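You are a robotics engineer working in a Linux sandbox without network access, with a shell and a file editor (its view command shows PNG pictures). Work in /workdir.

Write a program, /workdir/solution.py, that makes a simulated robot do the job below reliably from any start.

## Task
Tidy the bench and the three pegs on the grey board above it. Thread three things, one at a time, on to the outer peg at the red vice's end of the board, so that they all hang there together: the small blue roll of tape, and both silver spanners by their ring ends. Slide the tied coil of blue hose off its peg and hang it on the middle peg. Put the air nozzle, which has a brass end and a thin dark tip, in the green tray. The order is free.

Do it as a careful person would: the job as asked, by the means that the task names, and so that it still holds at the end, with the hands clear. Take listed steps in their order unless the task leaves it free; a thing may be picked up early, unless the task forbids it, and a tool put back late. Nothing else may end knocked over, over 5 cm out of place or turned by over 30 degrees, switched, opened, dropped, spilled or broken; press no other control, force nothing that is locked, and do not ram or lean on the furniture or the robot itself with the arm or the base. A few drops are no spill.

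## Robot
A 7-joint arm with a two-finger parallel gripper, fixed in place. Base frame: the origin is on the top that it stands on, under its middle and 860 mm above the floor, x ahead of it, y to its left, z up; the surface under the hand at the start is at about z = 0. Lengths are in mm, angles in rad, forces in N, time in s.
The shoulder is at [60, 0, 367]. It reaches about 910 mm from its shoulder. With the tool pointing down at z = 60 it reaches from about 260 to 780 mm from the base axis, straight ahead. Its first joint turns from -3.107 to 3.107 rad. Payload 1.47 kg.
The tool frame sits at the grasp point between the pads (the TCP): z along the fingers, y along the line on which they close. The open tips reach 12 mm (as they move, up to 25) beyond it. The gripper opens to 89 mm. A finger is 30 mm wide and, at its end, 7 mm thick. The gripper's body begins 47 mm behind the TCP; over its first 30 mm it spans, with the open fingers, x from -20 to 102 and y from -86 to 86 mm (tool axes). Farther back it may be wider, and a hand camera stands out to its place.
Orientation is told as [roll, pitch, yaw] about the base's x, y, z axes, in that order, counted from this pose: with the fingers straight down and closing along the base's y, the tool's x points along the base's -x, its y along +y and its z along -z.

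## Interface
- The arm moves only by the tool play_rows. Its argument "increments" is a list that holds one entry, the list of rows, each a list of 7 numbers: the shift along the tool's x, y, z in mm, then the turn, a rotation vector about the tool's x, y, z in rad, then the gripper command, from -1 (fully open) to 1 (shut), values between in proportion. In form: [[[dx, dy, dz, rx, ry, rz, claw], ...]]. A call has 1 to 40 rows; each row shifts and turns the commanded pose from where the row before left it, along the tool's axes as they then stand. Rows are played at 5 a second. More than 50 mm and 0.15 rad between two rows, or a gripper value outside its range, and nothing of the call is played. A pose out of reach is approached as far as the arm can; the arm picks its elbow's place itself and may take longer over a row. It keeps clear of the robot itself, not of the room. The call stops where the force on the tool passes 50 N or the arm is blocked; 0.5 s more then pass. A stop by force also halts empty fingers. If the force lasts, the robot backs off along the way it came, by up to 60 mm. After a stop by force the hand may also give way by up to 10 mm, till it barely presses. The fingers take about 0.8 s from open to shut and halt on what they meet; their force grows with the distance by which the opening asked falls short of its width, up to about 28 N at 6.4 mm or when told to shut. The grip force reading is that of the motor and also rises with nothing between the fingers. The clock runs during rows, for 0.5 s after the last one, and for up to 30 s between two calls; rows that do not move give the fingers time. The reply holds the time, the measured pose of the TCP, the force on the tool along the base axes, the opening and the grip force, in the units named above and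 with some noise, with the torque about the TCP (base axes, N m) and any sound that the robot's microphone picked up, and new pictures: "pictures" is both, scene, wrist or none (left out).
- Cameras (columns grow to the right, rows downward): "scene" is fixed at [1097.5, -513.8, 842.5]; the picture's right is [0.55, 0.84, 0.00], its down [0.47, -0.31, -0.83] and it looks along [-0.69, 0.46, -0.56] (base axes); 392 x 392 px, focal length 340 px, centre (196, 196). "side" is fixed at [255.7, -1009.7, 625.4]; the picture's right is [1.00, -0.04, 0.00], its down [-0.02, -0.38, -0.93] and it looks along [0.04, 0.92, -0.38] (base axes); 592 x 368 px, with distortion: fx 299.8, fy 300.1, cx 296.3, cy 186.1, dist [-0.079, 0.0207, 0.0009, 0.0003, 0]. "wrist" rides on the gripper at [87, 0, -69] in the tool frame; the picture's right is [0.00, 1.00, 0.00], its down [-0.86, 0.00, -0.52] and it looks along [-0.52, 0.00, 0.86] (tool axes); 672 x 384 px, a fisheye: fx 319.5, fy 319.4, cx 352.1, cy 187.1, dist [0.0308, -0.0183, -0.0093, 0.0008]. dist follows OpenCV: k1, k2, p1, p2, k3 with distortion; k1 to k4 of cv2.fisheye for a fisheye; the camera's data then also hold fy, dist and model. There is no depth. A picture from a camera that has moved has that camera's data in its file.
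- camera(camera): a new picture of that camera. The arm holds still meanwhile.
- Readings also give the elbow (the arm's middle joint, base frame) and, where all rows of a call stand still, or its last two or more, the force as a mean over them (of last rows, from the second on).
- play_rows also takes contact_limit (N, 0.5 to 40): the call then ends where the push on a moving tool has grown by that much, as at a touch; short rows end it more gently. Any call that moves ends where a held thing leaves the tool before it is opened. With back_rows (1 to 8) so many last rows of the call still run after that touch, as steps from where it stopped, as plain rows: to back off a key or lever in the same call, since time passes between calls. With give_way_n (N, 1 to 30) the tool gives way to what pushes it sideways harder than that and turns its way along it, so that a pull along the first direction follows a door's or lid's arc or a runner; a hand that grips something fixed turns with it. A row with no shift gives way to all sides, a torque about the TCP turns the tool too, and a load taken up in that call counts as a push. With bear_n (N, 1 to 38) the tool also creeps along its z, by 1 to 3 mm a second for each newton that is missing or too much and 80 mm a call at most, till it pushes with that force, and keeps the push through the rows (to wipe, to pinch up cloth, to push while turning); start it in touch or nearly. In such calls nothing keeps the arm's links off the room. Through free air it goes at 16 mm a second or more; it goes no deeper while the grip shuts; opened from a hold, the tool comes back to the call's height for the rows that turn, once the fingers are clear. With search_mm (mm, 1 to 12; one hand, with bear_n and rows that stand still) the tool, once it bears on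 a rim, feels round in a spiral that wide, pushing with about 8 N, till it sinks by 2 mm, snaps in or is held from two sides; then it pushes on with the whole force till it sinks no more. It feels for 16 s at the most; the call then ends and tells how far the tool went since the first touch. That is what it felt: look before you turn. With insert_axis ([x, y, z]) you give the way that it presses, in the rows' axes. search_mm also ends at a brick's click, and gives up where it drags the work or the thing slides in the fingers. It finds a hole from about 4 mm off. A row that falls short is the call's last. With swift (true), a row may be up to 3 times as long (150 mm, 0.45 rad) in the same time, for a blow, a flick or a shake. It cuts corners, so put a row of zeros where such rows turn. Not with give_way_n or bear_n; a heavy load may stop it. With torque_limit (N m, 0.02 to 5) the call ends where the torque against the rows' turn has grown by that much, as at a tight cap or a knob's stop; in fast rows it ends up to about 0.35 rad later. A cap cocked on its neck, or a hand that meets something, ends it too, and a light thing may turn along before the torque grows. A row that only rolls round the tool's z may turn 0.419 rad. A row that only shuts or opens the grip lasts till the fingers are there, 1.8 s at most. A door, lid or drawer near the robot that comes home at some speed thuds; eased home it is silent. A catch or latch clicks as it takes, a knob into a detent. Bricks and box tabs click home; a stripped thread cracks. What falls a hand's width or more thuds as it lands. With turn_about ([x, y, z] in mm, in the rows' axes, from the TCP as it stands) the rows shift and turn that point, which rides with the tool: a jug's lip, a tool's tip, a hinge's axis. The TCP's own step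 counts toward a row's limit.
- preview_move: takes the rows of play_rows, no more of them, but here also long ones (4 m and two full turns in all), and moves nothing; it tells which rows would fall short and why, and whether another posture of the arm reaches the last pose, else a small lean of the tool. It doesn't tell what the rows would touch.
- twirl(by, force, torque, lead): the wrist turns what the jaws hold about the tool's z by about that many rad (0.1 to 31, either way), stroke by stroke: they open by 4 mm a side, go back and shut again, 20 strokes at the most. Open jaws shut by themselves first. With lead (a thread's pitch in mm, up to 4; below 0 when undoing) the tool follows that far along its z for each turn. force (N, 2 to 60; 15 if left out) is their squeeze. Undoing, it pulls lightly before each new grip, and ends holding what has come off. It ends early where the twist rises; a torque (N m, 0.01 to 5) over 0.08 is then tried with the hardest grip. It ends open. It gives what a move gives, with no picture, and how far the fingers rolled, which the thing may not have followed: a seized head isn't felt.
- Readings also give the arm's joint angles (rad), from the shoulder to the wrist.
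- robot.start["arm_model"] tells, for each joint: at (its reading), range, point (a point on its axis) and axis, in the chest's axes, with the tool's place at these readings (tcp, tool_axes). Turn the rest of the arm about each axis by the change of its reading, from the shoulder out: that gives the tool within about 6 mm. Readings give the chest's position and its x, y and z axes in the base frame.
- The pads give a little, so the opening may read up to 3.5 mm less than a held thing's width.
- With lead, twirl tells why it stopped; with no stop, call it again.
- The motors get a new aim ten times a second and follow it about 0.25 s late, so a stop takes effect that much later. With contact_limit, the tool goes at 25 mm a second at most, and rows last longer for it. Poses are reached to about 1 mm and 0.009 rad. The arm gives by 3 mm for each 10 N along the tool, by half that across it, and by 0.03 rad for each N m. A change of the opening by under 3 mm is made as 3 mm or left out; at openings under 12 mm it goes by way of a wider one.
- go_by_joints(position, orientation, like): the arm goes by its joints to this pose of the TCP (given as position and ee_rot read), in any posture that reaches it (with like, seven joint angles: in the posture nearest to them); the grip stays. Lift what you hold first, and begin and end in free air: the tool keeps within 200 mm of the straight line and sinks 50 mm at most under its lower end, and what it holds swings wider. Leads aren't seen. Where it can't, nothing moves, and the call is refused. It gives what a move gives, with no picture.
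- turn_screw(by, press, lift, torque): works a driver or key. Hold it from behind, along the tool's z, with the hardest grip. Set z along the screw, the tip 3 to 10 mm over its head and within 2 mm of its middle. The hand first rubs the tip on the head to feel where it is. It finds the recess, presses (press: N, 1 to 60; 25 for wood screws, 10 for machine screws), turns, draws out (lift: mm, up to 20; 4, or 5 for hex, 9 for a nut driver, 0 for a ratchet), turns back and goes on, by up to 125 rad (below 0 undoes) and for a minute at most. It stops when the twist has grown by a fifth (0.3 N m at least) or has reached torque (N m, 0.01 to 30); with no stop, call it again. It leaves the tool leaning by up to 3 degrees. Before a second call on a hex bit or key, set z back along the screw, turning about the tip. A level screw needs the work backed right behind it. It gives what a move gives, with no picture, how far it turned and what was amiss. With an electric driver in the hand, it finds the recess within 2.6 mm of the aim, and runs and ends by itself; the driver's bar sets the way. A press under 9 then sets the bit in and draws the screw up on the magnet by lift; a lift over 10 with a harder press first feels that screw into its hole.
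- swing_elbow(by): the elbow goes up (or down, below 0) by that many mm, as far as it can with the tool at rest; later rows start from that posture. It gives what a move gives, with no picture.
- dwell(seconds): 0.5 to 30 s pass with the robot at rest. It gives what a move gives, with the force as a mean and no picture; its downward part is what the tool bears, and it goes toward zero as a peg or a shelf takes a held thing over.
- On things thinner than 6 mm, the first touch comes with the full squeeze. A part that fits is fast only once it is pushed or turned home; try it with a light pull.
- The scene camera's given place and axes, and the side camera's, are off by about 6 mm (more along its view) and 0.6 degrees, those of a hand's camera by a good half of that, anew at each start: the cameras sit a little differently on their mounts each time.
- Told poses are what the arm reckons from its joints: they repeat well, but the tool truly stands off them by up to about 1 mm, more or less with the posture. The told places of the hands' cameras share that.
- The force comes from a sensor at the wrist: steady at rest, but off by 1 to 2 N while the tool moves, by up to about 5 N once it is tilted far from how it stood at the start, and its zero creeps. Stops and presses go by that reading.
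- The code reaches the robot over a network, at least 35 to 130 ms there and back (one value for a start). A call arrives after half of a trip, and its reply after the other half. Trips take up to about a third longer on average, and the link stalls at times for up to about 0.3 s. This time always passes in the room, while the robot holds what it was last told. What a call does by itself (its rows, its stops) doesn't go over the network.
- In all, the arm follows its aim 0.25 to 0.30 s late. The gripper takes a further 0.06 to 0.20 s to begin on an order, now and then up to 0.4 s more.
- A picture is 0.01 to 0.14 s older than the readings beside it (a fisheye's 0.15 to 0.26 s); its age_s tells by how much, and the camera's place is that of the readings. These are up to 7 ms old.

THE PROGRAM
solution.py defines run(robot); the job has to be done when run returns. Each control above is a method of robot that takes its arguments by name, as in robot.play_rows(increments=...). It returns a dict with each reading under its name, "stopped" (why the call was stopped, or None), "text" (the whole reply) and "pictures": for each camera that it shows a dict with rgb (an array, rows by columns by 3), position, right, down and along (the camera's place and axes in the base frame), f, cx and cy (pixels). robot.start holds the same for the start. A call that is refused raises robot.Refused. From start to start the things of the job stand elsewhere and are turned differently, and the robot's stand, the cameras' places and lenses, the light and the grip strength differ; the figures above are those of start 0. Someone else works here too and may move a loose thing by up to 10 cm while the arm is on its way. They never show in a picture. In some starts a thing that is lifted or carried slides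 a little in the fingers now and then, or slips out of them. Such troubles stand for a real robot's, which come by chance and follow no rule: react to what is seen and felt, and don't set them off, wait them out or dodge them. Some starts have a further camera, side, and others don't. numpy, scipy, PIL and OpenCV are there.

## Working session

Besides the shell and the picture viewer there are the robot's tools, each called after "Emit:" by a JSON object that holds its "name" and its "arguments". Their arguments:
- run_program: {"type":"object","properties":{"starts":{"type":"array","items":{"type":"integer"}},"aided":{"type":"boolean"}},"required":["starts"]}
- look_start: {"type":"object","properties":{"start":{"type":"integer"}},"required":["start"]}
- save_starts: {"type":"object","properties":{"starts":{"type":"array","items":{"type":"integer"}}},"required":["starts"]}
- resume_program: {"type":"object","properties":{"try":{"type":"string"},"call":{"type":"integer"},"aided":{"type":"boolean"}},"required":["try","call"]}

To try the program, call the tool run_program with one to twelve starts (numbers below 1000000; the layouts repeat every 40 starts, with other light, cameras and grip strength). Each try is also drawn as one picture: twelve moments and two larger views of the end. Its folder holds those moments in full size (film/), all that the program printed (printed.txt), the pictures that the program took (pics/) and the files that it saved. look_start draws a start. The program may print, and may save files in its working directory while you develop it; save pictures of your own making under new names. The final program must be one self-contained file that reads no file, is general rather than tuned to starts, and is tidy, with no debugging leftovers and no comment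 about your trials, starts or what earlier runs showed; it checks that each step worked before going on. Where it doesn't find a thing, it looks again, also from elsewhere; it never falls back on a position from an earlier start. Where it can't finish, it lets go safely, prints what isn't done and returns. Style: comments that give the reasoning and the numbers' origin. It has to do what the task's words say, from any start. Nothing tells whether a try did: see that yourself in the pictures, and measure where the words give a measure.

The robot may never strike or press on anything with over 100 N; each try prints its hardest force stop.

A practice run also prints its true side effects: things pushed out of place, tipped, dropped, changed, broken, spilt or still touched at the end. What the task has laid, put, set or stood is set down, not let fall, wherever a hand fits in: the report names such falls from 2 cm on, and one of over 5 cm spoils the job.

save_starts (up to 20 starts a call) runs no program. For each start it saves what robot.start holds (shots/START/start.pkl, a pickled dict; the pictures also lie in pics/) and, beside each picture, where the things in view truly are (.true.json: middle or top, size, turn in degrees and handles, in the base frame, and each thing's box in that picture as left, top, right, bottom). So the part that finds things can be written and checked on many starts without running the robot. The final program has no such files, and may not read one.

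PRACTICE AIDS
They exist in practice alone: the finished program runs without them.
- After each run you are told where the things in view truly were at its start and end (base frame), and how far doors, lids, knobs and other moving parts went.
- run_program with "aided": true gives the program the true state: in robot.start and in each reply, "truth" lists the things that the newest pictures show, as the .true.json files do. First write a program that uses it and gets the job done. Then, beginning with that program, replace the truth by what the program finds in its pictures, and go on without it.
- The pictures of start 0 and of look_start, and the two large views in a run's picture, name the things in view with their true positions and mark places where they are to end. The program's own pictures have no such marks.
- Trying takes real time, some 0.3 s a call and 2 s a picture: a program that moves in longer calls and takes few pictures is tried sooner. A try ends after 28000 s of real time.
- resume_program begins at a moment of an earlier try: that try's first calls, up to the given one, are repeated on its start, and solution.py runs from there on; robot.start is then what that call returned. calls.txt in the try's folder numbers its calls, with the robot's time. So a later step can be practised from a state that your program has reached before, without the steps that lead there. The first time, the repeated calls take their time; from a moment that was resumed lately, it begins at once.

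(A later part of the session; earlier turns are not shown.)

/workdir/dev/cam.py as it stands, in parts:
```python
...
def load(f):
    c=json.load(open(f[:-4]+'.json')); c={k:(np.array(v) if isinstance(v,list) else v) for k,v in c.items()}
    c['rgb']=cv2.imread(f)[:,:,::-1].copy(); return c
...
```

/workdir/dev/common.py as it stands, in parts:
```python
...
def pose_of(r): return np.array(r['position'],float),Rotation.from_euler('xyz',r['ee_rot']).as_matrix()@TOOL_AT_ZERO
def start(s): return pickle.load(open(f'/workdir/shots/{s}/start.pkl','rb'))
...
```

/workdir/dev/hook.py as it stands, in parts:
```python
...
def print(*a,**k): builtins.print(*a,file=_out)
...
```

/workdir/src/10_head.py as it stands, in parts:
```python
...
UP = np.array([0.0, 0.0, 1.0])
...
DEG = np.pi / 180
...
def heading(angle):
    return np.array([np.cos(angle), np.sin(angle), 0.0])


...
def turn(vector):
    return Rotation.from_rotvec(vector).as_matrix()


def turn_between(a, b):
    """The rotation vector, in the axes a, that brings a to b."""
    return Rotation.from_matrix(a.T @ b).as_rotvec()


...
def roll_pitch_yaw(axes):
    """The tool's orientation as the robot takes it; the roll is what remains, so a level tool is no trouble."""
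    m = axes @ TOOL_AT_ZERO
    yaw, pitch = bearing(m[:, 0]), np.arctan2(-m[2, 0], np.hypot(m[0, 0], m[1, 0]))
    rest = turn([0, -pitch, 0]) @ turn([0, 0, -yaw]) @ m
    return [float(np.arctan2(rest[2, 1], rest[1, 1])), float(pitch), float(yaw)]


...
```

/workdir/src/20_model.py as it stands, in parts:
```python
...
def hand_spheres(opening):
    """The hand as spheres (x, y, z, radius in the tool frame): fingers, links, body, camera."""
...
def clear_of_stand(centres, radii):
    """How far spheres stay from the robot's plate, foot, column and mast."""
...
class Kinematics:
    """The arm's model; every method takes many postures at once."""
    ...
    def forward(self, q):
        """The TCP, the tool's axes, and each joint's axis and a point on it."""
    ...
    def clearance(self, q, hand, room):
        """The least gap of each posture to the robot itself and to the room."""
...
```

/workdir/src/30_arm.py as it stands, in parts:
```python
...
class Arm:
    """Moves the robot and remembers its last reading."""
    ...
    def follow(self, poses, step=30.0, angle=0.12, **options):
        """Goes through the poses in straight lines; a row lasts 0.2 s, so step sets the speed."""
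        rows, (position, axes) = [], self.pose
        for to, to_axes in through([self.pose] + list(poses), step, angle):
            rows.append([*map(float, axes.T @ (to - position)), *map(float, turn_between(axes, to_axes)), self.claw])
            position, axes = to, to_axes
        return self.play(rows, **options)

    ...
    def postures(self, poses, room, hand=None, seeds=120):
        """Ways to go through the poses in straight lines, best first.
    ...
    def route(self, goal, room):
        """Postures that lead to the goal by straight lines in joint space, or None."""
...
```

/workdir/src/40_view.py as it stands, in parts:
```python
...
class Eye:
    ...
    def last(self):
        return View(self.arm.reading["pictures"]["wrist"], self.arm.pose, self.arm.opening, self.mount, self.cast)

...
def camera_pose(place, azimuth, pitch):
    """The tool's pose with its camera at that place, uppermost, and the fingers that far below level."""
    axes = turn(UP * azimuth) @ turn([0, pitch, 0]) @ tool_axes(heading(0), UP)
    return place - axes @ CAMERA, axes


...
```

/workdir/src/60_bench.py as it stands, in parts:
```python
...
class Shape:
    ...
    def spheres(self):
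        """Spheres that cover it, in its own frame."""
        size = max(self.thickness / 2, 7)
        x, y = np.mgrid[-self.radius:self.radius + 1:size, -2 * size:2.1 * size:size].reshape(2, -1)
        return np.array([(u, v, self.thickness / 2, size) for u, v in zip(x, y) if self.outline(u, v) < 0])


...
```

```bash
cd /workdir; python3 - <<'E'
exec(open('/workdir/dev/common.py').read())
o=pickle.load(open('runs/010_start34/exp.pkl','rb'))
m=Kinematics(start(34))
print(o[0][3][:600])
e=np.array([np.abs(g-r).max() for h,g,r,t,a,c in o]); print(np.sort(e))
for h,g,r,t,a,c in o:
    if np.abs(g-r).max()>0.06: print(h,g,r,'aside %.0f clr %.0f'%(a,c),m.forward(g)[0][0].round(),t[:200] if t.startswith('REF') else '')
E
```

```text
time: 1.6
position: [159.5, 292.0, 749.1]
ee_rot: [0.157, -0.122, 0.864]
force: [0.2, -1.3, -0.5]
ft_torque: [0.17, 0.04, 0.0]
width: 88.8
finger_force: 0.0
joint angles: [1.765, -0.051, -0.572, 0.716, 0.11, 2.3, -2.745]
elbow: [81.9, 34.0, 661.9]
chest position: [0.1, 0.0, 367.1]
chest axes: [[1.0, 0.0001, 0.0], [-0.0001, 1.0, 0.0], [0.0, 0.0, 1.0]]
[0.   0.   0.   0.   0.01 0.01 0.01 0.01 0.01 0.01 0.01 0.01 0.02 0.02 0.02 0.02 0.02 0.02 0.02 0.02 0.02 0.03 0.03 0.03 0.03 0.03 0.03 0.03 0.03 0.04 0.04 0.04 0.04
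 0.04 0.05 0.05 0.05 0.05 0.05 0.06 0.06 0.06 0.06 0.06 0.06 0.06 0.07 0.07 0.07 0.08 0.08 0.08 0.08 0.08 0.08 0.09 0.09 0.09 0.09 0.1  0.1  0.1  0.1  0.11 0.11 0.11
 0.11 0.11 0.12 0.12 0.12 0.12 0.12 0.13 0.13 0.13 0.14 0.14 0.14 0.14 0.15 0.15 0.15 0.15 0.15 0.16 0.17 0.17 0.19 0.19 0.22 0.23 0.24 0.26 0.28 0.41 0.41 0.58 0.63
 0.8  0.84 0.85 0.89 0.98 1.19 1.26 1.27 1.37 2.5  2.92]
[ 1.76 -0.05 -0.57  0.72  0.11  2.3  -2.75] [ 2.08  0.15 -0.41  0.73  0.41  1.89 -2.83] [ 1.76 -0.05 -0.57  0.72  0.11  2.3  -2.75] aside 29 clr 15 [-113.  435.  739.] REFUSED it found no way there; nothing moved
[ 0.82 -0.54 -1.81  1.12  0.67  0.39 -2.99] [ 1.31 -0.16 -2.17  1.12  0.92  0.64 -2.51] [ 1.23 -0.18 -2.05  1.13  0.87  0.62 -2.48] aside 31 clr 85 [ 463. -470.  886.] 
[ 0.56  0.59 -2.65  1.45 -0.9   1.07 -3.01] [ 0.71  0.5  -2.99  1.27 -1.42  1.07 -2.99] [ 0.63  0.5  -2.97  1.27 -1.37  1.03 -3.  ] aside 11 clr 87 [-197.  -93. 1072.] 
[ 0.63  0.5  -2.97  1.27 -1.37  1.03 -3.  ] [ 0.03  1.31 -2.99  1.24 -1.09  0.8  -2.99] [ 0.63  0.5  -2.97  1.27 -1.37  1.03 -3.  ] aside 106 clr 41 [ 380.   33. 1071.] REFUSED it found no way there; nothing moved
[ 0.63  0.5  -2.97  1.27 -1.37  1.03 -3.  ] [ 0.86  0.66 -2.99  1.73 -1.69  0.45 -2.99] [ 0.77  0.67 -2.96  1.73 -1.66  0.4  -2.99] aside 26 clr 87 [-121. -301.  988.] 
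[ 0.77  0.67 -2.96  1.73 -1.66  0.4  -2.99] [ 0.64  0.32 -2.83  2.11 -1.29  1.48 -2.87] [ 0.52  0.34 -2.74  2.12 -1.27  1.45 -2.88] aside 79 clr 86 [-342. -188.  592.] 
[ 0.52  0.34 -2.74  2.12 -1.27  1.45 -2.88] [ 0.19  0.27 -2.78  2.18 -1.28  1.54 -2.99] [ 0.11  0.28 -2.71  2.18 -1.27  1.52 -3.  ] aside 10 clr 86 [-378.   -6.  545.] 
[ 0.7   0.38 -2.4   1.59 -0.26  2.63 -3.  ] [ 0.91  0.01 -2.41  0.9   0.76  2.1  -2.99] [ 0.73 -0.   -2.22  0.89  0.75  2.1  -2.99] aside 68 clr 17 [ 258. -325.  757.] 
[ 0.73 -0.   -2.22  0.89  0.75  2.1  -2.99] [ 1.01 -0.36 -2.35  0.58  0.68  1.45 -2.99] [ 0.95 -0.41 -2.13  0.56  0.5   1.44 -2.95] aside 12 clr 87 [ 182. -514.  879.] 
[ 0.95 -0.41 -2.13  0.56  0.5   1.44 -2.95] [ 0.83 -0.59 -2.09  0.56  0.92  1.26 -2.99] [ 0.95 -0.41 -2.13  0.56  0.5   1.44 -2.95] aside 10 clr 87 [  78. -565.  914.] REFUSED it found no way there; nothing moved
[ 0.95 -0.41 -2.13  0.56  0.5   1.44 -2.95] [ 0.58 -0.7  -2.82  0.84 -0.13  1.03 -2.75] [ 0.52 -0.72 -2.67  0.83 -0.26  1.04 -2.7 ] aside 127 clr 86 [-490. -531.  495.] 
[ 0.74 -1.03 -2.21  0.95 -0.12  1.11 -3.  ] [ 1.26 -0.4  -2.2   1.21 -0.86  1.46 -2.99] [ 1.22 -0.43 -2.12  1.2  -0.91  1.49 -2.98] aside 36 clr 20 [ 173. -614.  545.] 
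[ 1.22 -0.43 -2.12  1.2  -0.91  1.49 -2.98] [ 1.49  0.45 -2.99  1.34 -1.51  1.82 -2.99] [ 1.35  0.46 -2.94  1.33 -1.43  1.76 -3.  ] aside 100 clr 63 [-153. -170.  941.] 
[ 1.08 -0.39 -2.09  1.61 -1.45  1.32 -2.06] [ 0.5  -0.08 -2.36  1.98 -0.89  0.92 -2.09] [ 0.4  -0.09 -2.26  1.97 -0.91  0.93 -2.09] aside 29 clr 76 [-213. -498.  388.] 
[-0.82  0.55 -1.1   1.41 -1.33  2.17 -0.84] [-0.92  0.5  -0.47  1.73 -1.74  2.54 -0.42] [-0.82  0.55 -1.1   1.41 -1.33  2.17 -0.84] aside 14 clr 60 [   6. -410.  635.] REFUSED it found no way there; nothing moved
[-0.48 -0.35 -1.45  0.55 -0.2   1.44 -1.  ] [ 0.04 -0.15 -0.8   0.56 -1.46  1.86 -1.66] [-0.04 -0.15 -0.75  0.58 -1.43  1.85 -1.65] aside 46 clr 38 [ -64. -324.  965.] 
[-0.67 -0.15  0.46  1.86 -1.45  1.91 -1.  ] [-0.59  0.09 -0.03  1.86 -2.29  2.05 -0.66] [-0.67 -0.15  0.46  1.86 -1.45  1.91 -1.  ] aside 25 clr 90 [ 313. -411.  773.] REFUSED it found no way there; nothing moved
[-1.38 -0.07  1.12  2.02 -1.35  1.7  -0.69] [-2.55  0.06  1.14  1.26 -0.16  0.93 -1.28] [-2.43  0.04  0.99  1.27 -0.12  0.93 -1.3 ] aside 108 clr 87 [ 114. -608.  740.] 
[-2.43  0.04  0.99  1.27 -0.12  0.93 -1.3 ] [-2.02 -0.55  1.51  1.58 -1.    1.77 -0.04] [-2.43  0.04  0.99  1.27 -0.12  0.93 -1.3 ] aside 70 clr 28 [ 388. -254.  687.] REFUSED it found no way there; nothing moved
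[-2.43  0.04  0.99  1.27 -0.12  0.93 -1.3 ] [-2.85  0.07  1.76  0.56 -1.22  0.21 -1.61] [-2.84  0.09  1.82  0.56 -1.31  0.23 -1.58] aside 90 clr 85 [ 158. -273. 1217.] 
[-2.84  0.09  1.82  0.56 -1.31  0.23 -1.58] [-2.99  0.43  1.97  0.56 -1.    1.26 -0.92] [-3.04  0.39  1.89  0.57 -0.86  1.23 -0.94] aside 64 clr 86 [-193. -428.  981.] 
[-2.5   0.39  2.4   0.53 -0.41  1.19 -0.33] [-2.99  0.91  2.99  0.97 -0.28  1.16 -0.2 ] [-3.04 -0.07  0.11  0.96  2.64  2.06 -0.51] aside 49 clr 90 [  13. -141. 1080.] 
[-3.04 -0.07  0.11  0.96  2.64  2.06 -0.51] [-2.99  0.43  0.68  1.47  2.35  2.1  -0.6 ] [-3.04 -0.07  0.11  0.96  2.64  2.06 -0.51] aside 67 clr 62 [-241. -382.  836.] REFUSED it found no way there; nothing moved
[-2.25  0.56 -1.07  0.79  2.98  1.93 -1.53] [-2.83  0.61 -2.77  0.6   2.8   1.15 -2.35] [-2.72  0.58 -2.64  0.58  2.61  1.11 -2.41] aside 83 clr 66 [-372.  -27. 1128.] 
[-1.66  0.78 -2.47  1.6   2.58  0.93 -3.01] [-1.79  1.18 -2.07  1.85  2.99  1.36 -2.99] [-1.75  1.1  -2.04  1.85  2.94  1.35 -3.06] aside 32 clr 40 [-528. -198.  773.] 
[-1.75  1.1  -2.04  1.85  2.94  1.35 -3.06] [-2.12  0.64 -1.78  1.67  2.99  2.36 -2.99] [-2.1   0.59 -1.77  1.67  2.92  2.35 -3.04] aside 39 clr 59 [-363. -110.  846.] 
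[-2.1   0.59 -1.77  1.67  2.92  2.35 -3.04] [-2.28  1.52 -2.81  1.42  2.99  1.85 -2.99] [-2.2   1.49 -2.73  1.42  2.88  1.83 -3.06] aside 70 clr 49 [-482. -401.  715.] 
[-2.2   1.49 -2.73  1.42  2.88  1.83 -3.06] [-2.6   0.7  -2.99  0.56  2.58  2.4  -2.97] [-2.52  0.69 -2.87  0.54  2.34  2.35 -3.02] aside 41 clr 53 [-386. -140.  786.] 
[-2.52  0.69 -2.87  0.54  2.34  2.35 -3.02] [-2.85  0.1  -2.99  0.56  2.03  1.57 -2.99] [-2.73  0.1  -3.07  0.56  2.    1.56 -3.  ] aside 100 clr 59 [  -0.  227. 1120.] 
[-2.73  0.1  -3.07  0.56  2.    1.56 -3.  ] [-2.67  1.1  -2.99  1.2   1.96  0.37 -2.73] [-2.73  0.1  -3.07  0.56  2.    1.56 -3.  ] aside 65 clr 86 [-223.  -29. 1145.] REFUSED it found no way there; nothing moved
[-3.05 -0.15 -2.56  0.58  1.4   2.13 -2.75] [-2.99 -0.08 -2.99  0.72  1.4   2.42 -2.23] [-3.08 -0.09 -2.89  0.71  1.38  2.42 -2.22] aside 10 clr 30 [186. 259. 831.] 
[-3.08 -0.09 -2.89  0.71  1.38  2.42 -2.22] [-2.57  0.43 -2.99  0.56  1.34  1.44 -2.42] [-2.49  0.4  -2.94  0.53  1.21  1.41 -2.4 ] aside 81 clr 37 [-144.  185. 1090.] 
[-2.49  0.4  -2.94  0.53  1.21  1.41 -2.4 ] [-2.99  0.26 -2.99  0.56  2.03  1.24 -1.99] [-2.83  0.24 -3.    0.54  1.87  1.2  -2.  ] aside 23 clr 84 [ -36.  199. 1178.] 
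[-2.83  0.24 -3.    0.54  1.87  1.2  -2.  ] [-2.12  0.16 -2.99  0.56  0.44  0.22 -1.51] [-2.27  0.16 -2.92  0.54  0.55  0.24 -1.56] aside 55 clr 84 [ 107.  142. 1255.] 
[-2.05  0.21 -3.    0.82  1.48 -0.47 -1.58] [-2.32  0.38 -2.99  0.71  0.97 -0.51 -1.95] [-2.4   0.38 -3.    0.72  1.02 -0.49 -1.92] aside 29 clr 84 [ 116. -109. 1218.] 
[-2.4   0.38 -3.    0.72  1.02 -0.49 -1.92] [-2.51  0.32 -2.67  0.56  0.81  0.07 -2.06] [-2.44  0.32 -2.68  0.59  0.71  0.05 -2.03] aside 14 clr 84 [  -6.   54. 1264.] 
[-2.44  0.32 -2.68  0.59  0.71  0.05 -2.03] [-2.61  0.76 -2.56  0.61  0.8  -0.66 -1.81] [-2.62  0.74 -2.49  0.55  0.8  -0.66 -1.88] aside 45 clr 84 [-278. -255. 1105.] 
[-2.62  0.74 -2.49  0.55  0.8  -0.66 -1.88] [-1.92  1.03 -2.99  0.68  0.28 -0.81 -1.83] [-1.87  1.02 -2.88  0.68  0.19 -0.82 -1.91] aside 53 clr 84 [-117. -636.  896.] 
[-2.72  1.02 -3.03  0.54  0.61 -0.33 -1.22] [-2.94  1.17 -2.99  1.22  1.47 -0.54  0.85] [-2.19  0.69 -2.02  1.02  0.54 -1.19  0.13] aside 38 clr 84 [-226. -175. 1069.] 
[-0.74  0.49 -1.66  1.01  0.36  0.29 -0.63] [-0.29  1.1  -2.65  0.93 -0.51  0.25 -0.14] [ 0.07  0.73 -1.87  0.85 -1.78  0.68  0.14] aside 78 clr 89 [ 428. -354. 1069.] 
[ 0.02 -0.04 -1.16  0.93 -2.04  1.23 -0.58] [ 0.05 -0.28 -1.62  0.56 -2.87  1.28 -0.38] [ 0.08 -0.27 -1.69  0.54 -2.83  1.27 -0.38] aside 51 clr 92 [-234.  -80. 1172.] 
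[ 0.08 -0.27 -1.69  0.54 -2.83  1.27 -0.38] [ 0.48 -1.28 -1.26  0.56 -2.99  1.31  0.06] [ 0.48 -1.19 -1.54  0.54 -2.73  1.28  0.13] aside 111 clr 69 [-637. -440.  602.] 
[ 0.48 -1.19 -1.54  0.54 -2.73  1.28  0.13] [ 0.66 -1.46 -1.17  0.97 -2.71  2.3  -0.41] [ 0.65 -1.42 -1.24  0.96 -2.62  2.28 -0.37] aside 40 clr 19 [-399. -497.  380.] 
[ 0.65 -1.42 -1.24  0.96 -2.62  2.28 -0.37] [ 0.49 -1.04 -1.74  1.35 -2.99  1.22 -1.11] [ 0.56 -0.85 -2.    1.33 -2.8   1.18 -0.95] aside 77 clr 26 [-289. -709.  617.] 
[ 0.52 -0.59 -2.14  0.99 -2.75  1.67 -0.59] [ 1.02 -0.48 -1.87  0.56 -2.23  0.81 -0.48] [ 1.01 -0.51 -1.77  0.56 -2.29  0.83 -0.51] aside 59 clr 93 [ -67. -556. 1051.] 
[ 1.01 -0.51 -1.77  0.56 -2.29  0.83 -0.51] [ 1.01 -0.58 -2.55  0.64 -1.94  0.39 -0.79] [ 0.99 -0.59 -2.47  0.64 -1.98  0.41 -0.81] aside 21 clr 92 [-164. -682.  899.] 
[ 0.99 -0.59 -2.47  0.64 -1.98  0.41 -0.81] [ 1.86 -0.49 -2.63  0.56 -2.32  0.27 -0.05] [ 1.79 -0.49 -2.47  0.59 -2.4   0.31 -0.08] aside 62 clr 89 [ 387. -561.  984.] 
[ 1.79 -0.49 -2.47  0.59 -2.4   0.31 -0.08] [ 1.45  0.49 -2.98  0.56 -1.93  0.18 -0.54] [ 1.55  0.5  -2.9   0.59 -2.05  0.24 -0.58] aside 118 clr 36 [ 154.  118. 1248.] 
[ 1.55  0.5  -2.9   0.59 -2.05  0.24 -0.58] [ 1.24  0.3  -2.88  0.99 -2.17  1.07 -1.08] [ 1.09  0.31 -2.82  0.98 -2.1   1.02 -1.05] aside 44 clr 26 [ -40. -162. 1191.] 
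[ 1.09  0.31 -2.82  0.98 -2.1   1.02 -1.05] [ 1.79 -0.16 -2.91  1.18 -0.97  1.52 -1.28] [ 1.67 -0.17 -2.76  1.18 -1.    1.53 -1.27] aside 138 clr 87 [ 101. -570.  681.] 
[ 1.67 -0.17 -2.76  1.18 -1.    1.53 -1.27] [ 2.38 -0.29 -2.99  1.43 -0.95  2.06 -1.57] [ 2.25 -0.29 -2.83  1.42 -0.98  2.08 -1.55] aside 31 clr 86 [ 275. -412.  514.] 
[ 2.25 -0.29 -2.83  1.42 -0.98  2.08 -1.55] [ 2.46  0.06 -2.68  1.41 -1.36  2.58 -1.48] [ 2.31  0.06 -2.53  1.4  -1.35  2.57 -1.48] aside 23 clr 53 [ 217. -221.  740.] 
[ 2.31  0.06 -2.53  1.4  -1.35  2.57 -1.48] [ 1.77  0.42 -2.39  1.65 -1.53  2.68 -1.34] [ 1.64  0.48 -2.34  1.65 -1.46  2.6  -1.35] aside 24 clr 40 [  98. -105.  801.] 
[ 1.64  0.48 -2.34  1.65 -1.46  2.6  -1.35] [ 0.67  0.79 -2.81  1.23 -2.55  2.11 -0.91] [ 0.59  0.81 -2.82  1.21 -2.45  2.07 -0.88] aside 146 clr 50 [ 251.  226. 1010.] 
[-0.18  1.13 -2.65  2.32 -2.71  2.77 -0.39] [-1.07  0.72 -2.07  2.14 -2.99  2.85 -1.16] [-0.18  1.13 -2.65  2.32 -2.71  2.77 -0.39] aside 57 clr 22 [ -71. -248.  776.] REFUSED it found no way there; nothing moved
[-0.18  1.13 -2.65  2.32 -2.71  2.77 -0.39] [-0.8   1.41 -2.82  2.07 -2.53  2.45 -0.76] [-0.1  -1.01 -0.41  2.11 -0.04  0.59 -1.16] aside 22 clr 37 [ 312. -253.  800.] 
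[-0.97 -0.5  -0.53  1.9   0.04  1.76  0.16] [-0.56 -0.56 -0.99  1.29  0.31  2.02  0.06] [-0.64 -0.48 -1.01  1.27  0.39  2.05 -0.01] aside 16 clr 44 [  13. -304.  701.] 
[-0.19 -0.81 -0.4   1.29  0.38  2.06 -0.07] [ 1.18 -1.69 -0.3   1.97  0.77  1.89  0.89] [-0.19 -0.81 -0.4   1.29  0.38  2.06 -0.07] aside 79 clr 13 [-50. -70. 716.] REFUSED it found no way there; nothing moved
[-1.   -0.42  0.45  1.76  1.04  2.23 -0.47] [-2.42 -0.44  0.71  2.05  0.96  2.48  0.1 ] [-2.3  -0.4   0.63  2.06  0.95  2.43  0.14] aside 46 clr 28 [ 261. -175.  534.] 
[-2.3  -0.4   0.63  2.06  0.95  2.43  0.14] [-2.37  0.   -0.19  2.61  0.7   2.9  -0.71] [-2.3  -0.4   0.63  2.06  0.95  2.43  0.14] aside 23 clr 22 [  27. -122.  544.] REFUSED it found no way there; nothing moved
[-2.3  -0.4   0.63  2.06  0.95  2.43  0.14] [-2.53 -0.36  1.13  1.39  1.87  2.7  -0.15] [-2.43 -0.28  1.13  1.37  1.74  2.62 -0.18] aside 45 clr 43 [379. -60. 759.] 
[-2.96  0.38  0.96  1.06  1.61  1.9  -0.  ] [-2.99  0.38  0.39  0.56  1.46  2.96 -0.39] [-3.02  0.38  0.46  0.56  1.42  2.94 -0.4 ] aside 10 clr 17 [ -83. -155.  758.] 
[-2.73  0.43  1.93  0.54  1.99  2.23 -0.72] [-2.74  0.48  1.83  0.69  2.2   2.69 -0.95] [-2.72  0.51  1.88  0.68  2.11  2.67 -0.97] aside 4 clr 53 [-61. -22. 898.] 
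[-2.72  0.51  1.88  0.68  2.11  2.67 -0.97] [-2.99 -0.08  2.2   0.65  2.42  2.97 -0.04] [-2.83 -0.09  1.99  0.66  2.51  2.98 -0.01] aside 30 clr 11 [144.  69. 845.] 
[-2.83 -0.09  1.99  0.66  2.51  2.98 -0.01] [-2.72  0.32  1.33  0.56  2.34  2.31  0.37] [-2.7   0.36  1.44  0.53  2.2   2.28  0.35] aside 39 clr 9 [  36.  -27. 1006.] 
```

```bash
cd /workdir; python3 - <<'E'
exec(open('/workdir/dev/common.py').read())
o=pickle.load(open('runs/010_start34/exp.pkl','rb'))
m=Kinematics(start(34))
o=[(np.array(a),np.array(b),np.array(c),'',0,0) for a,b,c in [([1.57, -0.5, -0.76, 1.44, -0.38, 2.05, -2.45],[1.58, -0.81, -0.4, 2.14, 0.65, 0.63, -2.01],[0.52, -0.19, -0.02, 1.57, -1.83, -1.29, 0.76]),([0.52, -0.19, -0.02, 1.57, -1.83, -1.29, 0.76],[1.05, -0.66, -0.03, 2.2, -0.07, -1.04, -0.41],[0.52, -0.19, -0.02, 1.57, -1.83, -1.29, 0.76]),([-0.53, -0.03, 0.07, 2.4, -1.51, -1.22, 0.79],[-0.1, 0.22, 0.2, 2.59, -0.37, -1.24, 0.08],[-0.83, 0.39, 0.93, 2.46, -1.0, -1.1, 0.02])]]+o
hand=hand_spheres(88.8)
for h,g,r,t,a,c in o:
    if np.abs(g-r).max()>0.3:
        tcp,tool,ax,p=m.forward(g)
        q=np.linspace(h,g,21)
        cl=m.clearance(q,hand,lambda c,r:r*0+c[...,0]*0+999)
        cs,rs=m.spheres(q,hand); st=clear_of_stand(cs[:,4:],rs[4:])
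        print('REF' if np.abs(h-r).max()<0.01 else 'ALT',g,tcp[0].round(),'z',tool[0][:,2],'rpy',np.array(roll_pitch_yaw(tool[0])),'clr %.0f %.0f'%(cl.min(),cl[-1]),'stand %.0f #%d'%(st.min(),4+st.min(0).argmin()),'elbow',p[3][0].round(),'wr',p[4][0].round())
E
```

```text
ALT [ 1.58 -0.81 -0.4   2.14  0.65  0.63 -2.01] [225. 376. 740.] z [-0.17  0.97 -0.19] rpy [1.36 0.49 0.07] clr 84 84 stand 119 #4 elbow [  82. -179.  604.] wr [208. 119. 742.]
REF [ 1.05 -0.66 -0.03  2.2  -0.07 -1.04 -0.41] [186. 220. 971.] z [0.21 0.43 0.88] rpy [2.88 0.43 0.54] clr 81 92 stand 81 #21 elbow [  -7. -121.  631.] wr [170. 169. 719.]
ALT [-0.1   0.22  0.2   2.59 -0.37 -1.24  0.08] [579. 141. 420.] z [ 0.9   0.43 -0.  ] rpy [-0.84  1.57  2.74] clr 84 88 stand 119 #4 elbow [175.  -1. 642.] wr [359.  30. 344.]
REF [ 2.08  0.15 -0.41  0.73  0.41  1.89 -2.83] [-113.  435.  739.] z [-0.36  0.28 -0.89] rpy [ 0.38 -0.29  1.53] clr 15 15 stand 15 #11 elbow [ 33.  90. 650.] wr [ -6. 298. 929.]
REF [ 0.03  1.31 -2.99  1.24 -1.09  0.8  -2.99] [ 380.   33. 1071.] z [-0.33  0.51  0.8 ] rpy [ 3.05 -0.64 -0.84] clr 87 87 stand 119 #4 elbow [329.   0. 494.] wr [430. -41. 828.]
REF [ 0.83 -0.59 -2.09  0.56  0.92  1.26 -2.99] [  78. -565.  914.] z [ 0.9  -0.41  0.14] rpy [ 1.73 -0.42 -2.06] clr 87 87 stand 119 #4 elbow [ -30. -168.  596.] wr [-112. -408.  839.]
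REF [-0.92  0.5  -0.47  1.73 -1.74  2.54 -0.42] [   6. -410.  635.] z [-0.55  0.52  0.66] rpy [ 2.34 -0.33  0.51] clr 60 60 stand 119 #4 elbow [ 150. -159.  602.] wr [ 194. -483.  474.]
REF [-0.59  0.09 -0.03  1.86 -2.29  2.05 -0.66] [ 313. -411.  773.] z [-0.56 -0.42  0.71] rpy [ 2.51 -0.48  1.65] clr 90 93 stand 119 #4 elbow [124. -45. 654.] wr [ 408. -245.  600.]
REF [-2.02 -0.55  1.51  1.58 -1.    1.77 -0.04] [ 388. -254.  687.] z [-0.65 -0.76 -0.03] rpy [ 1.54 -0.02  2.44] clr 87 89 stand 119 #4 elbow [172. 112. 619.] wr [490. -17. 693.]
ALT [-2.99  0.91  2.99  0.97 -0.28  1.16 -0.2 ] [  13. -141. 1080.] z [ 0.92 -0.24  0.31] rpy [ 2.84  1.24 -0.57] clr 90 90 stand 119 #4 elbow [-137.  -37.  587.] wr [-190.  -81.  931.]
REF [-2.99  0.43  0.68  1.47  2.35  2.1  -0.6 ] [-241. -382.  836.] z [ 0.53 -0.05  0.84] rpy [-2.83  0.48  0.52] clr 62 93 stand 62 #7 elbow [-92. -56. 617.] wr [-339. -305.  610.]
REF [-2.67  1.1  -2.99  1.2   1.96  0.37 -2.73] [-223.  -29. 1145.] z [-0.27  0.37  0.89] rpy [ 2.81 -0.35 -0.15] clr 86 86 stand 88 #13 elbow [-155. -101.  547.] wr [-214.  -83.  892.]
ALT [-2.94  1.17 -2.99  1.22  1.47 -0.54  0.85] [-226. -175. 1069.] z [ 0.09 -0.38  0.92] rpy [ 2.86 -0.29  2.6 ] clr 84 84 stand 109 #14 elbow [-187.  -42.  528.] wr [-257.  -12.  871.]
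ALT [-0.29  1.1  -2.65  0.93 -0.51  0.25 -0.14] [ 428. -354. 1069.] z [-0.12 -0.3   0.95] rpy [ 2.83 -0.11  2.44] clr 89 89 stand 119 #4 elbow [283. -93. 541.] wr [ 393. -239.  841.]
REF [-1.07  0.72 -2.07  2.14 -2.99  2.85 -1.16] [ -71. -248.  776.] z [ 0.86 -0.33  0.39] rpy [ 2.18  0.82 -1.47] clr 22 22 stand 119 #4 elbow [ 103. -175.  604.] wr [-246. -141.  619.]
ALT [-0.8   1.41 -2.82  2.07 -2.53  2.45 -0.76] [ 312. -253.  800.] z [ 0.95 -0.29 -0.15] rpy [ 1.37  0.72 -2.  ] clr 37 76 stand 119 #4 elbow [ 244. -214.  462.] wr [  65. -184.  763.]
REF [ 1.18 -1.69 -0.3   1.97  0.77  1.89  0.89] [-50. -70. 716.] z [-0.53  0.8  -0.27] rpy [-1.29  0.25 -2.48] clr 71 84 stand 71 #4 elbow [ -38. -281.  381.] wr [  66. -301.  716.]
REF [-2.37  0.   -0.19  2.61  0.7   2.9  -0.71] [  27. -122.  544.] z [0.63 0.23 0.75] rpy [-2.45 -0.23  2.19] clr 22 22 stand 69 #50 elbow [ 15. -29. 660.] wr [-186. -160.  404.]
```

```bash
cd /workdir; python3 - <<'E'
exec(open('/workdir/dev/common.py').read())
o=pickle.load(open('runs/010_start34/exp.pkl','rb'))
m=Kinematics(start(34))
rows=[]
for h,g,r,t,a,c in o:
    tcp,tool,ax,p=m.forward(g)
    st='ok' if np.abs(g-r).max()<0.3 else 'REF' if np.abs(h-r).max()<0.01 else 'ALT'
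    path=m.forward(np.linspace(h,g,21))[0]
    rows.append((tool[0][2,2],st,np.abs(g-r).max(),min(path[0,2],path[-1,2])-path[:,2].min()))
print(' '.join('%.2f%s'%(z,'' if s=='ok' else s) for z,s,_,_ in sorted(rows)))
print(' '.join('%.0f%s'%(z,'' if s=='ok' else s) for z,s in sorted((r[3],r[1]) for r in rows)))
E
```

```text
-0.98 -0.96 -0.89REF -0.87 -0.87 -0.84 -0.84 -0.82 -0.80 -0.76 -0.75 -0.73 -0.72 -0.71 -0.69 -0.68 -0.67 -0.66 -0.63 -0.63 -0.62 -0.60 -0.60 -0.60 -0.59 -0.57 -0.53 -0.49 -0.48 -0.42 -0.41 -0.41 -0.40 -0.39 -0.39 -0.37 -0.36 -0.32 -0.30 -0.27 -0.27REF -0.23 -0.21 -0.20 -0.20 -0.18 -0.15ALT -0.14 -0.12 -0.12 -0.09 -0.09 -0.06 -0.04 -0.03REF -0.02 0.00 0.00 0.03 0.04 0.05 0.06 0.07 0.11 0.14REF 0.19 0.24 0.24 0.26 0.27 0.31ALT 0.31 0.32 0.35 0.36 0.38 0.39REF 0.40 0.42 0.43 0.47 0.47 0.50 0.51 0.51 0.51 0.55 0.56 0.59 0.62 0.62 0.64 0.66REF 0.71REF 0.74 0.74 0.75REF 0.76 0.78 0.80REF 0.82 0.84REF 0.87 0.89REF 0.92ALT 0.93 0.93 0.95ALT 0.97 1.00
0ALT 0ALT 0ALT 0REF 0REF 0REF 0REF 0REF 0REF 0REF 0REF 0REF 0REF 0 0 0 0 0 0 0 0 0 0 0 0 0 0 0 0 0 0 0 0 0 0 0 0 0 0 0 0 0 0 0 0 0 0 0 0 0 0 0 0 0 0 0 0 0 0 0 0 0 0 0 0 0 0 0 0 0 0 0 0 0 0 0 0 0 0 0 0 0 0 0 0 0 0 0 0 0 0 0 0 0 0 0 0 0 0 0 0 0 0 0 0 2ALT 6 7 12REF 17
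```

```bash
cd /workdir; python3 - <<'E'
exec(open('/workdir/dev/common.py').read())
o=pickle.load(open('runs/010_start34/exp.pkl','rb'))
m=Kinematics(start(34))
o=[(np.array(a),np.array(b),np.array(c),'',0,0) for a,b,c in [([1.57, -0.5, -0.76, 1.44, -0.38, 2.05, -2.45],[1.58, -0.81, -0.4, 2.14, 0.65, 0.63, -2.01],[0.52, -0.19, -0.02, 1.57, -1.83, -1.29, 0.76]),([0.52, -0.19, -0.02, 1.57, -1.83, -1.29, 0.76],[1.05, -0.66, -0.03, 2.2, -0.07, -1.04, -0.41],[0.52, -0.19, -0.02, 1.57, -1.83, -1.29, 0.76]),([-0.53, -0.03, 0.07, 2.4, -1.51, -1.22, 0.79],[-0.1, 0.22, 0.2, 2.59, -0.37, -1.24, 0.08],[-0.83, 0.39, 0.93, 2.46, -1.0, -1.1, 0.02])]]+o
def sv(q):
    tcp,tool,axes,points=m.forward(q)
    J=np.concatenate([np.cross(axes, tcp - points) / 300, axes], 2).transpose(1, 0, 2)
    return np.linalg.svd(J,compute_uv=False)[:,-1]
F={}
for h,g,r,t,a,c in o:
    st='' if np.abs(g-r).max()<0.3 else 'REF' if np.abs(h-r).max()<0.01 else 'ALT'
    q=np.linspace(h,g,21); T=m.forward(q)
    lin=np.linspace(T[0][0],T[0][-1],21)
    f=dict(sv=sv(g)[0],svp=sv(q).min(),dist=np.linalg.norm(T[0][0]-T[0][-1])/1000,dq=np.abs(g-h).max(),rot=np.linalg.norm(turn_between(T[1][0],T[1][-1])),dz=(T[0][-1,2]-T[0][0,2])/1000,pitch=roll_pitch_yaw(T[1][-1])[1],roll=roll_pitch_yaw(T[1][-1])[0])
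    for k,v in f.items(): F.setdefault(k,[]).append((v,st))
for k,v in F.items(): print(k,''.join('.' if not s else s[0] for _,s in sorted(v)),'%.2f %.2f'%(min(v)[0],max(v)[0]))
for j in range(7):
    v=[(g[j],'' if np.abs(g-r).max()<0.3 else 'REF' if np.abs(h-r).max()<0.01 else 'ALT') for h,g,r,*_ in o]
    print(j+1,''.join('.' if not s else s[0] for _,s in sorted(v)),'%.2f %.2f'%(min(v)[0],max(v)[0]))
E
```

```text
sv ...................R..................AR..............A.....A.R.........RR.R...........R.R.A......RA.....R.R.RA.. 0.02 0.53
svp ...........A..A.......R...................R.........R....R.......A......R............R...R.R.A..R...R..A..RR....A 0.01 0.49
dist ...AR......RA.R............R.......R.....A.R......R........A...RR...A..............R....R........A...R........... 0.11 0.79
dq ..RR................R...A...RA..................R.......R.R....R...........A...................A.R.....RR.A....RA 0.28 2.06
rot .....A.A......R.....R......A...RR.............RR.RR....R......................A.R....A...R......R..............A. 0.13 3.00
dz ..........R.......................R.R...R.A...RRRAA.R.R.R.............A..A.R.....A...................R........... -0.65 0.48
pitch ..................R............R...R...R.R..RA....R.........A.....R.............R....R..RA...........A..R....A..A -1.29 1.57
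roll ..R....R.........R.....A.................R.....................A.A...R......R..............R.....R..R....RAAAR.R. -2.98 3.07
1 .......ARA.......R........R.........R......R..R..A...R....A....AR....................R.....R..R.......A......R... -2.99 2.46
2 R.......A....R.R....R...........................R.....R.R..A................R......R..........R...A..RA.A.RA..... -1.69 1.71
3 ..............ARR.....A........A...................R.R............................RR.A.R.R.RRA....R......R......A -2.99 2.99
4 .........................R.............R.......A..A.........R.A.R................RR........R....R...R...A.RA.R.AR 0.56 2.61
5 ..R.....A.R.......R.................R.R........A..AA......R.........R...A..R..R...R..........A...R.....R......... -2.99 2.99
6 ..A.R..A........A..R....A..R............A....R.....................R....RR.....R...R................A.R......RR.. -1.60 2.97
7 ..................RR...R....R...........A.................R...........A.R..RR.....R.R........A.A....R....A.....AR -2.99 0.89
```

```bash
cd /workdir; cat > dev/t.py <<'E'
exec(open('/workdir/dev/common.py').read())
import re
o=pickle.load(open('runs/010_start34/exp.pkl','rb'))
m=Kinematics(start(34))
print(m.axes,m.points,m.tcp)
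D=[]
for h,g,r,t,a,c in o:
    if t.startswith('REF'): continue
    p=eval(re.search(r'position: (.*)',t).group(1)); e=eval(re.search(r'ee_rot: (.*)',t).group(1))
    P=pose_of({'position':p,'ee_rot':e}); tcp,tool=(x[0] for x in m.forward(r)[:2]); T=[x[0] for x in m.forward(g)[:2]]
    D.append((r,P))
    if len(D)<45: print('model err %.1f %.4f'%(np.linalg.norm(tcp-P[0]),np.linalg.norm(turn_between(tool,P[1]))),'reach err %.1f %.4f'%(np.linalg.norm(T[0]-P[0]),np.linalg.norm(turn_between(T[1],P[1]))),'drift %.2f'%np.abs(g-r).max())
E
python3 dev/t.py
```

```text
[[ 0.    0.    1.  ]
 [-1.   -0.    0.  ]
 [ 0.   -0.48  0.88]
 [-0.73  0.6   0.33]
 [ 0.68  0.57  0.47]
 [-0.64  0.77  0.  ]
 [ 0.    0.   -1.  ]] [[  60.1     0.02  367.1 ]
 [  60.1     0.02  367.1 ]
 [  60.16 -141.28  623.8 ]
 [  96.24 -107.86  642.2 ]
 [ 322.08   42.03  865.4 ]
 [ 322.08   42.03  865.4 ]
 [ 380.66   90.75  768.6 ]] [380.86  90.95 618.8 ]
model err 0.2 0.0017 reach err 1.3 0.0044 drift 0.00
model err 0.5 0.0019 reach err 0.8 0.0053 drift 0.02
model err 0.5 0.0016 reach err 1.3 0.0042 drift 0.03
model err 0.7 0.0025 reach err 0.5 0.0042 drift 0.02
model err 0.2 0.0023 reach err 0.6 0.0025 drift 0.01
model err 0.3 0.0014 reach err 2.6 0.0039 drift 0.11
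model err 0.4 0.0017 reach err 1.1 0.0060 drift 0.03
model err 0.2 0.0012 reach err 0.7 0.0029 drift 0.03
model err 0.5 0.0029 reach err 1.7 0.0025 drift 0.02
model err 0.7 0.0019 reach err 0.9 0.0035 drift 0.08
model err 1.0 0.0018 reach err 0.5 0.0061 drift 0.10
model err 0.7 0.0023 reach err 0.6 0.0042 drift 0.12
model err 0.8 0.0021 reach err 1.2 0.0032 drift 0.09
model err 0.5 0.0033 reach err 0.2 0.0045 drift 0.01
model err 0.2 0.0014 reach err 0.4 0.0047 drift 0.19
model err 0.4 0.0016 reach err 0.9 0.0062 drift 0.23
model err 1.0 0.0028 reach err 1.7 0.0019 drift 0.15
model err 0.3 0.0030 reach err 1.8 0.0030 drift 0.03
model err 1.2 0.0030 reach err 1.6 0.0027 drift 0.02
model err 0.4 0.0011 reach err 0.9 0.0021 drift 0.01
model err 1.0 0.0028 reach err 0.9 0.0029 drift 0.08
model err 0.8 0.0030 reach err 1.0 0.0045 drift 0.14
model err 0.5 0.0017 reach err 0.8 0.0049 drift 0.04
model err 0.8 0.0022 reach err 0.6 0.0048 drift 0.06
model err 1.2 0.0024 reach err 1.0 0.0035 drift 0.11
model err 0.4 0.0015 reach err 1.3 0.0037 drift 0.02
model err 0.6 0.0020 reach err 1.3 0.0044 drift 0.04
model err 0.3 0.0021 reach err 0.7 0.0047 drift 0.01
model err 0.5 0.0008 reach err 0.4 0.0039 drift 0.03
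model err 0.7 0.0015 reach err 0.2 0.0045 drift 0.06
model err 0.5 0.0022 reach err 0.4 0.0045 drift 0.08
model err 0.8 0.0010 reach err 1.1 0.0036 drift 0.04
model err 0.7 0.0029 reach err 0.7 0.0070 drift 0.06
model err 0.2 0.0006 reach err 0.7 0.0050 drift 0.03
model err 0.4 0.0018 reach err 1.1 0.0051 drift 0.06
model err 0.5 0.0018 reach err 2.0 0.0049 drift 0.15
model err 0.4 0.0015 reach err 1.6 0.0052 drift 0.10
model err 1.1 0.0016 reach err 0.5 0.0054 drift 0.14
model err 0.4 0.0013 reach err 1.0 0.0067 drift 0.03
model err 0.5 0.0011 reach err 1.0 0.0024 drift 2.92
model err 0.3 0.0010 reach err 1.0 0.0059 drift 0.01
model err 0.5 0.0019 reach err 0.7 0.0020 drift 0.01
model err 0.6 0.0023 reach err 0.7 0.0020 drift 0.19
model err 0.8 0.0028 reach err 0.9 0.0026 drift 0.02
```

```bash
cd /workdir; cat > dev/exp2.py <<'E'

import pickle
def run(robot):
    arm=Arm(robot); m=arm.model; rng=np.random.default_rng(1)
    into=heading(45.4*DEG)
    def room(c,r): return np.minimum(480-c@into, c[...,2]-250)-r
    out=[]
    hand=arm.hand()
    while len(out)<50:
        here=arm.joints
        az=rng.uniform(-np.pi,np.pi)
        pose=camera_pose(np.array([60,0,0])+rng.uniform(250,650)*heading(az)+rng.uniform(380,650)*UP,az+rng.normal(0,1.0),rng.uniform(-10,100)*DEG)
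        pose=(pose[0],pose[1]@turn(UP*rng.normal(0,0.7)))
        P=arm.postures([pose],room)
        if not P: continue
        R=arm.route(P[0][1],room)
        if R is None: continue
        qs=[here]
        for q in R: qs+=list(np.linspace(qs[-1],q,int(np.abs(q-qs[-1]).max()/0.05)+2)[1:])
        T=m.forward(np.array(qs))
        poses=[]; last=arm.pose
        for k,(p,a) in enumerate(zip(T[0],T[1])):
            if k==len(qs)-1 or np.linalg.norm(T[0][k+1]-last[0])>45 or np.linalg.norm(turn_between(last[1],T[1][k+1]))>0.14:
                poses.append((p,a)); last=(p,a)
        p0=arm.pose
        st=arm.follow(poses,step=49,angle=0.149)
        out.append((here,R,p0,poses,arm.joints,arm.pose,st,arm.reading['text'],arm.reading['time']))
    pickle.dump(out,open('exp.pkl','wb'))
E
cat src/10_head.py src/20_model.py src/30_arm.py src/40_view.py dev/exp2.py > solution.py
```

```text
(no output)
```

Emit:
{"name": "run_program", "arguments": {"starts": [34]}}

```text
start 34: the program ran to its end; ended at 362 s after 64 calls; force stops 0; side effects: none; picture: runs/011_start34/film.png
truly, at the start (base frame, mm): insulating tape middle [327.0, -131.0, 10.0], turned -149.0 degrees; right peg top [672.0, 149.0, 463.0], turned -45.0 degrees; spanner middle [169.0, 77.0, 4.0], turned 158.0 degrees; spanner middle [428.0, -109.0, 4.0], turned -45.0 degrees; tied hose coil middle [447.0, 377.0, 405.0], turned -45.0 degrees; middle peg top [559.0, 262.0, 463.0], turned -45.0 degrees; brass air nozzle middle [542.0, 213.0, 7.0], turned 150.0 degrees; green pass tray middle [260.0, -372.0, 15.0], turned 87.0 degrees
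truly, at the end (base frame, mm): insulating tape middle [327.0, -131.0, 10.0], turned -149.0 degrees; right peg top [672.0, 149.0, 463.0], turned -45.0 degrees; spanner middle [169.0, 77.0, 4.0], turned 158.0 degrees; spanner middle [428.0, -109.0, 4.0], turned -45.0 degrees; tied hose coil middle [447.0, 377.0, 405.0], turned -45.0 degrees; middle peg top [559.0, 262.0, 463.0], turned -45.0 degrees; brass air nozzle middle [542.0, 213.0, 7.0], turned 150.0 degrees; green pass tray middle [260.0, -372.0, 15.0], turned 87.0 degrees
truly, parts that move: red air valve lever turns from 90 (shut) to 0 (open) degrees: 0 at the start, 0 to 0 on the way, 0 at the end; clip feeder switch turns from -22 (shut) to 22 (open) degrees: -22 at the start, -22 to -22 on the way, -22 at the end; gauge plunger slides from 0 (shut) to 40 (open) mm: -0 at the start, -0 to -0 on the way, -0 at the end; throttle knob turns from -90 (shut) to 90 (open) degrees: 90 at the start, 90 to 90 on the way, 90 at the end; test cylinder rod slides from 0 (shut) to 60 (open) mm: 0 at the start, 0 to 0 on the way, 0 at the end; hand valve lever turns from -20 (shut) to 20 (open) degrees: -20 at the start, -20 to -20 on the way, -20 at the end; vice jaw slides from 0 (shut) to 80 (open) mm: -0 at the start, -0 to -0 on the way, -0 at the end; blue release sleeve slides from 0 (shut) to 5 (open) mm: -0 at the start, -0 to -0 on the way, -0 at the end
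```

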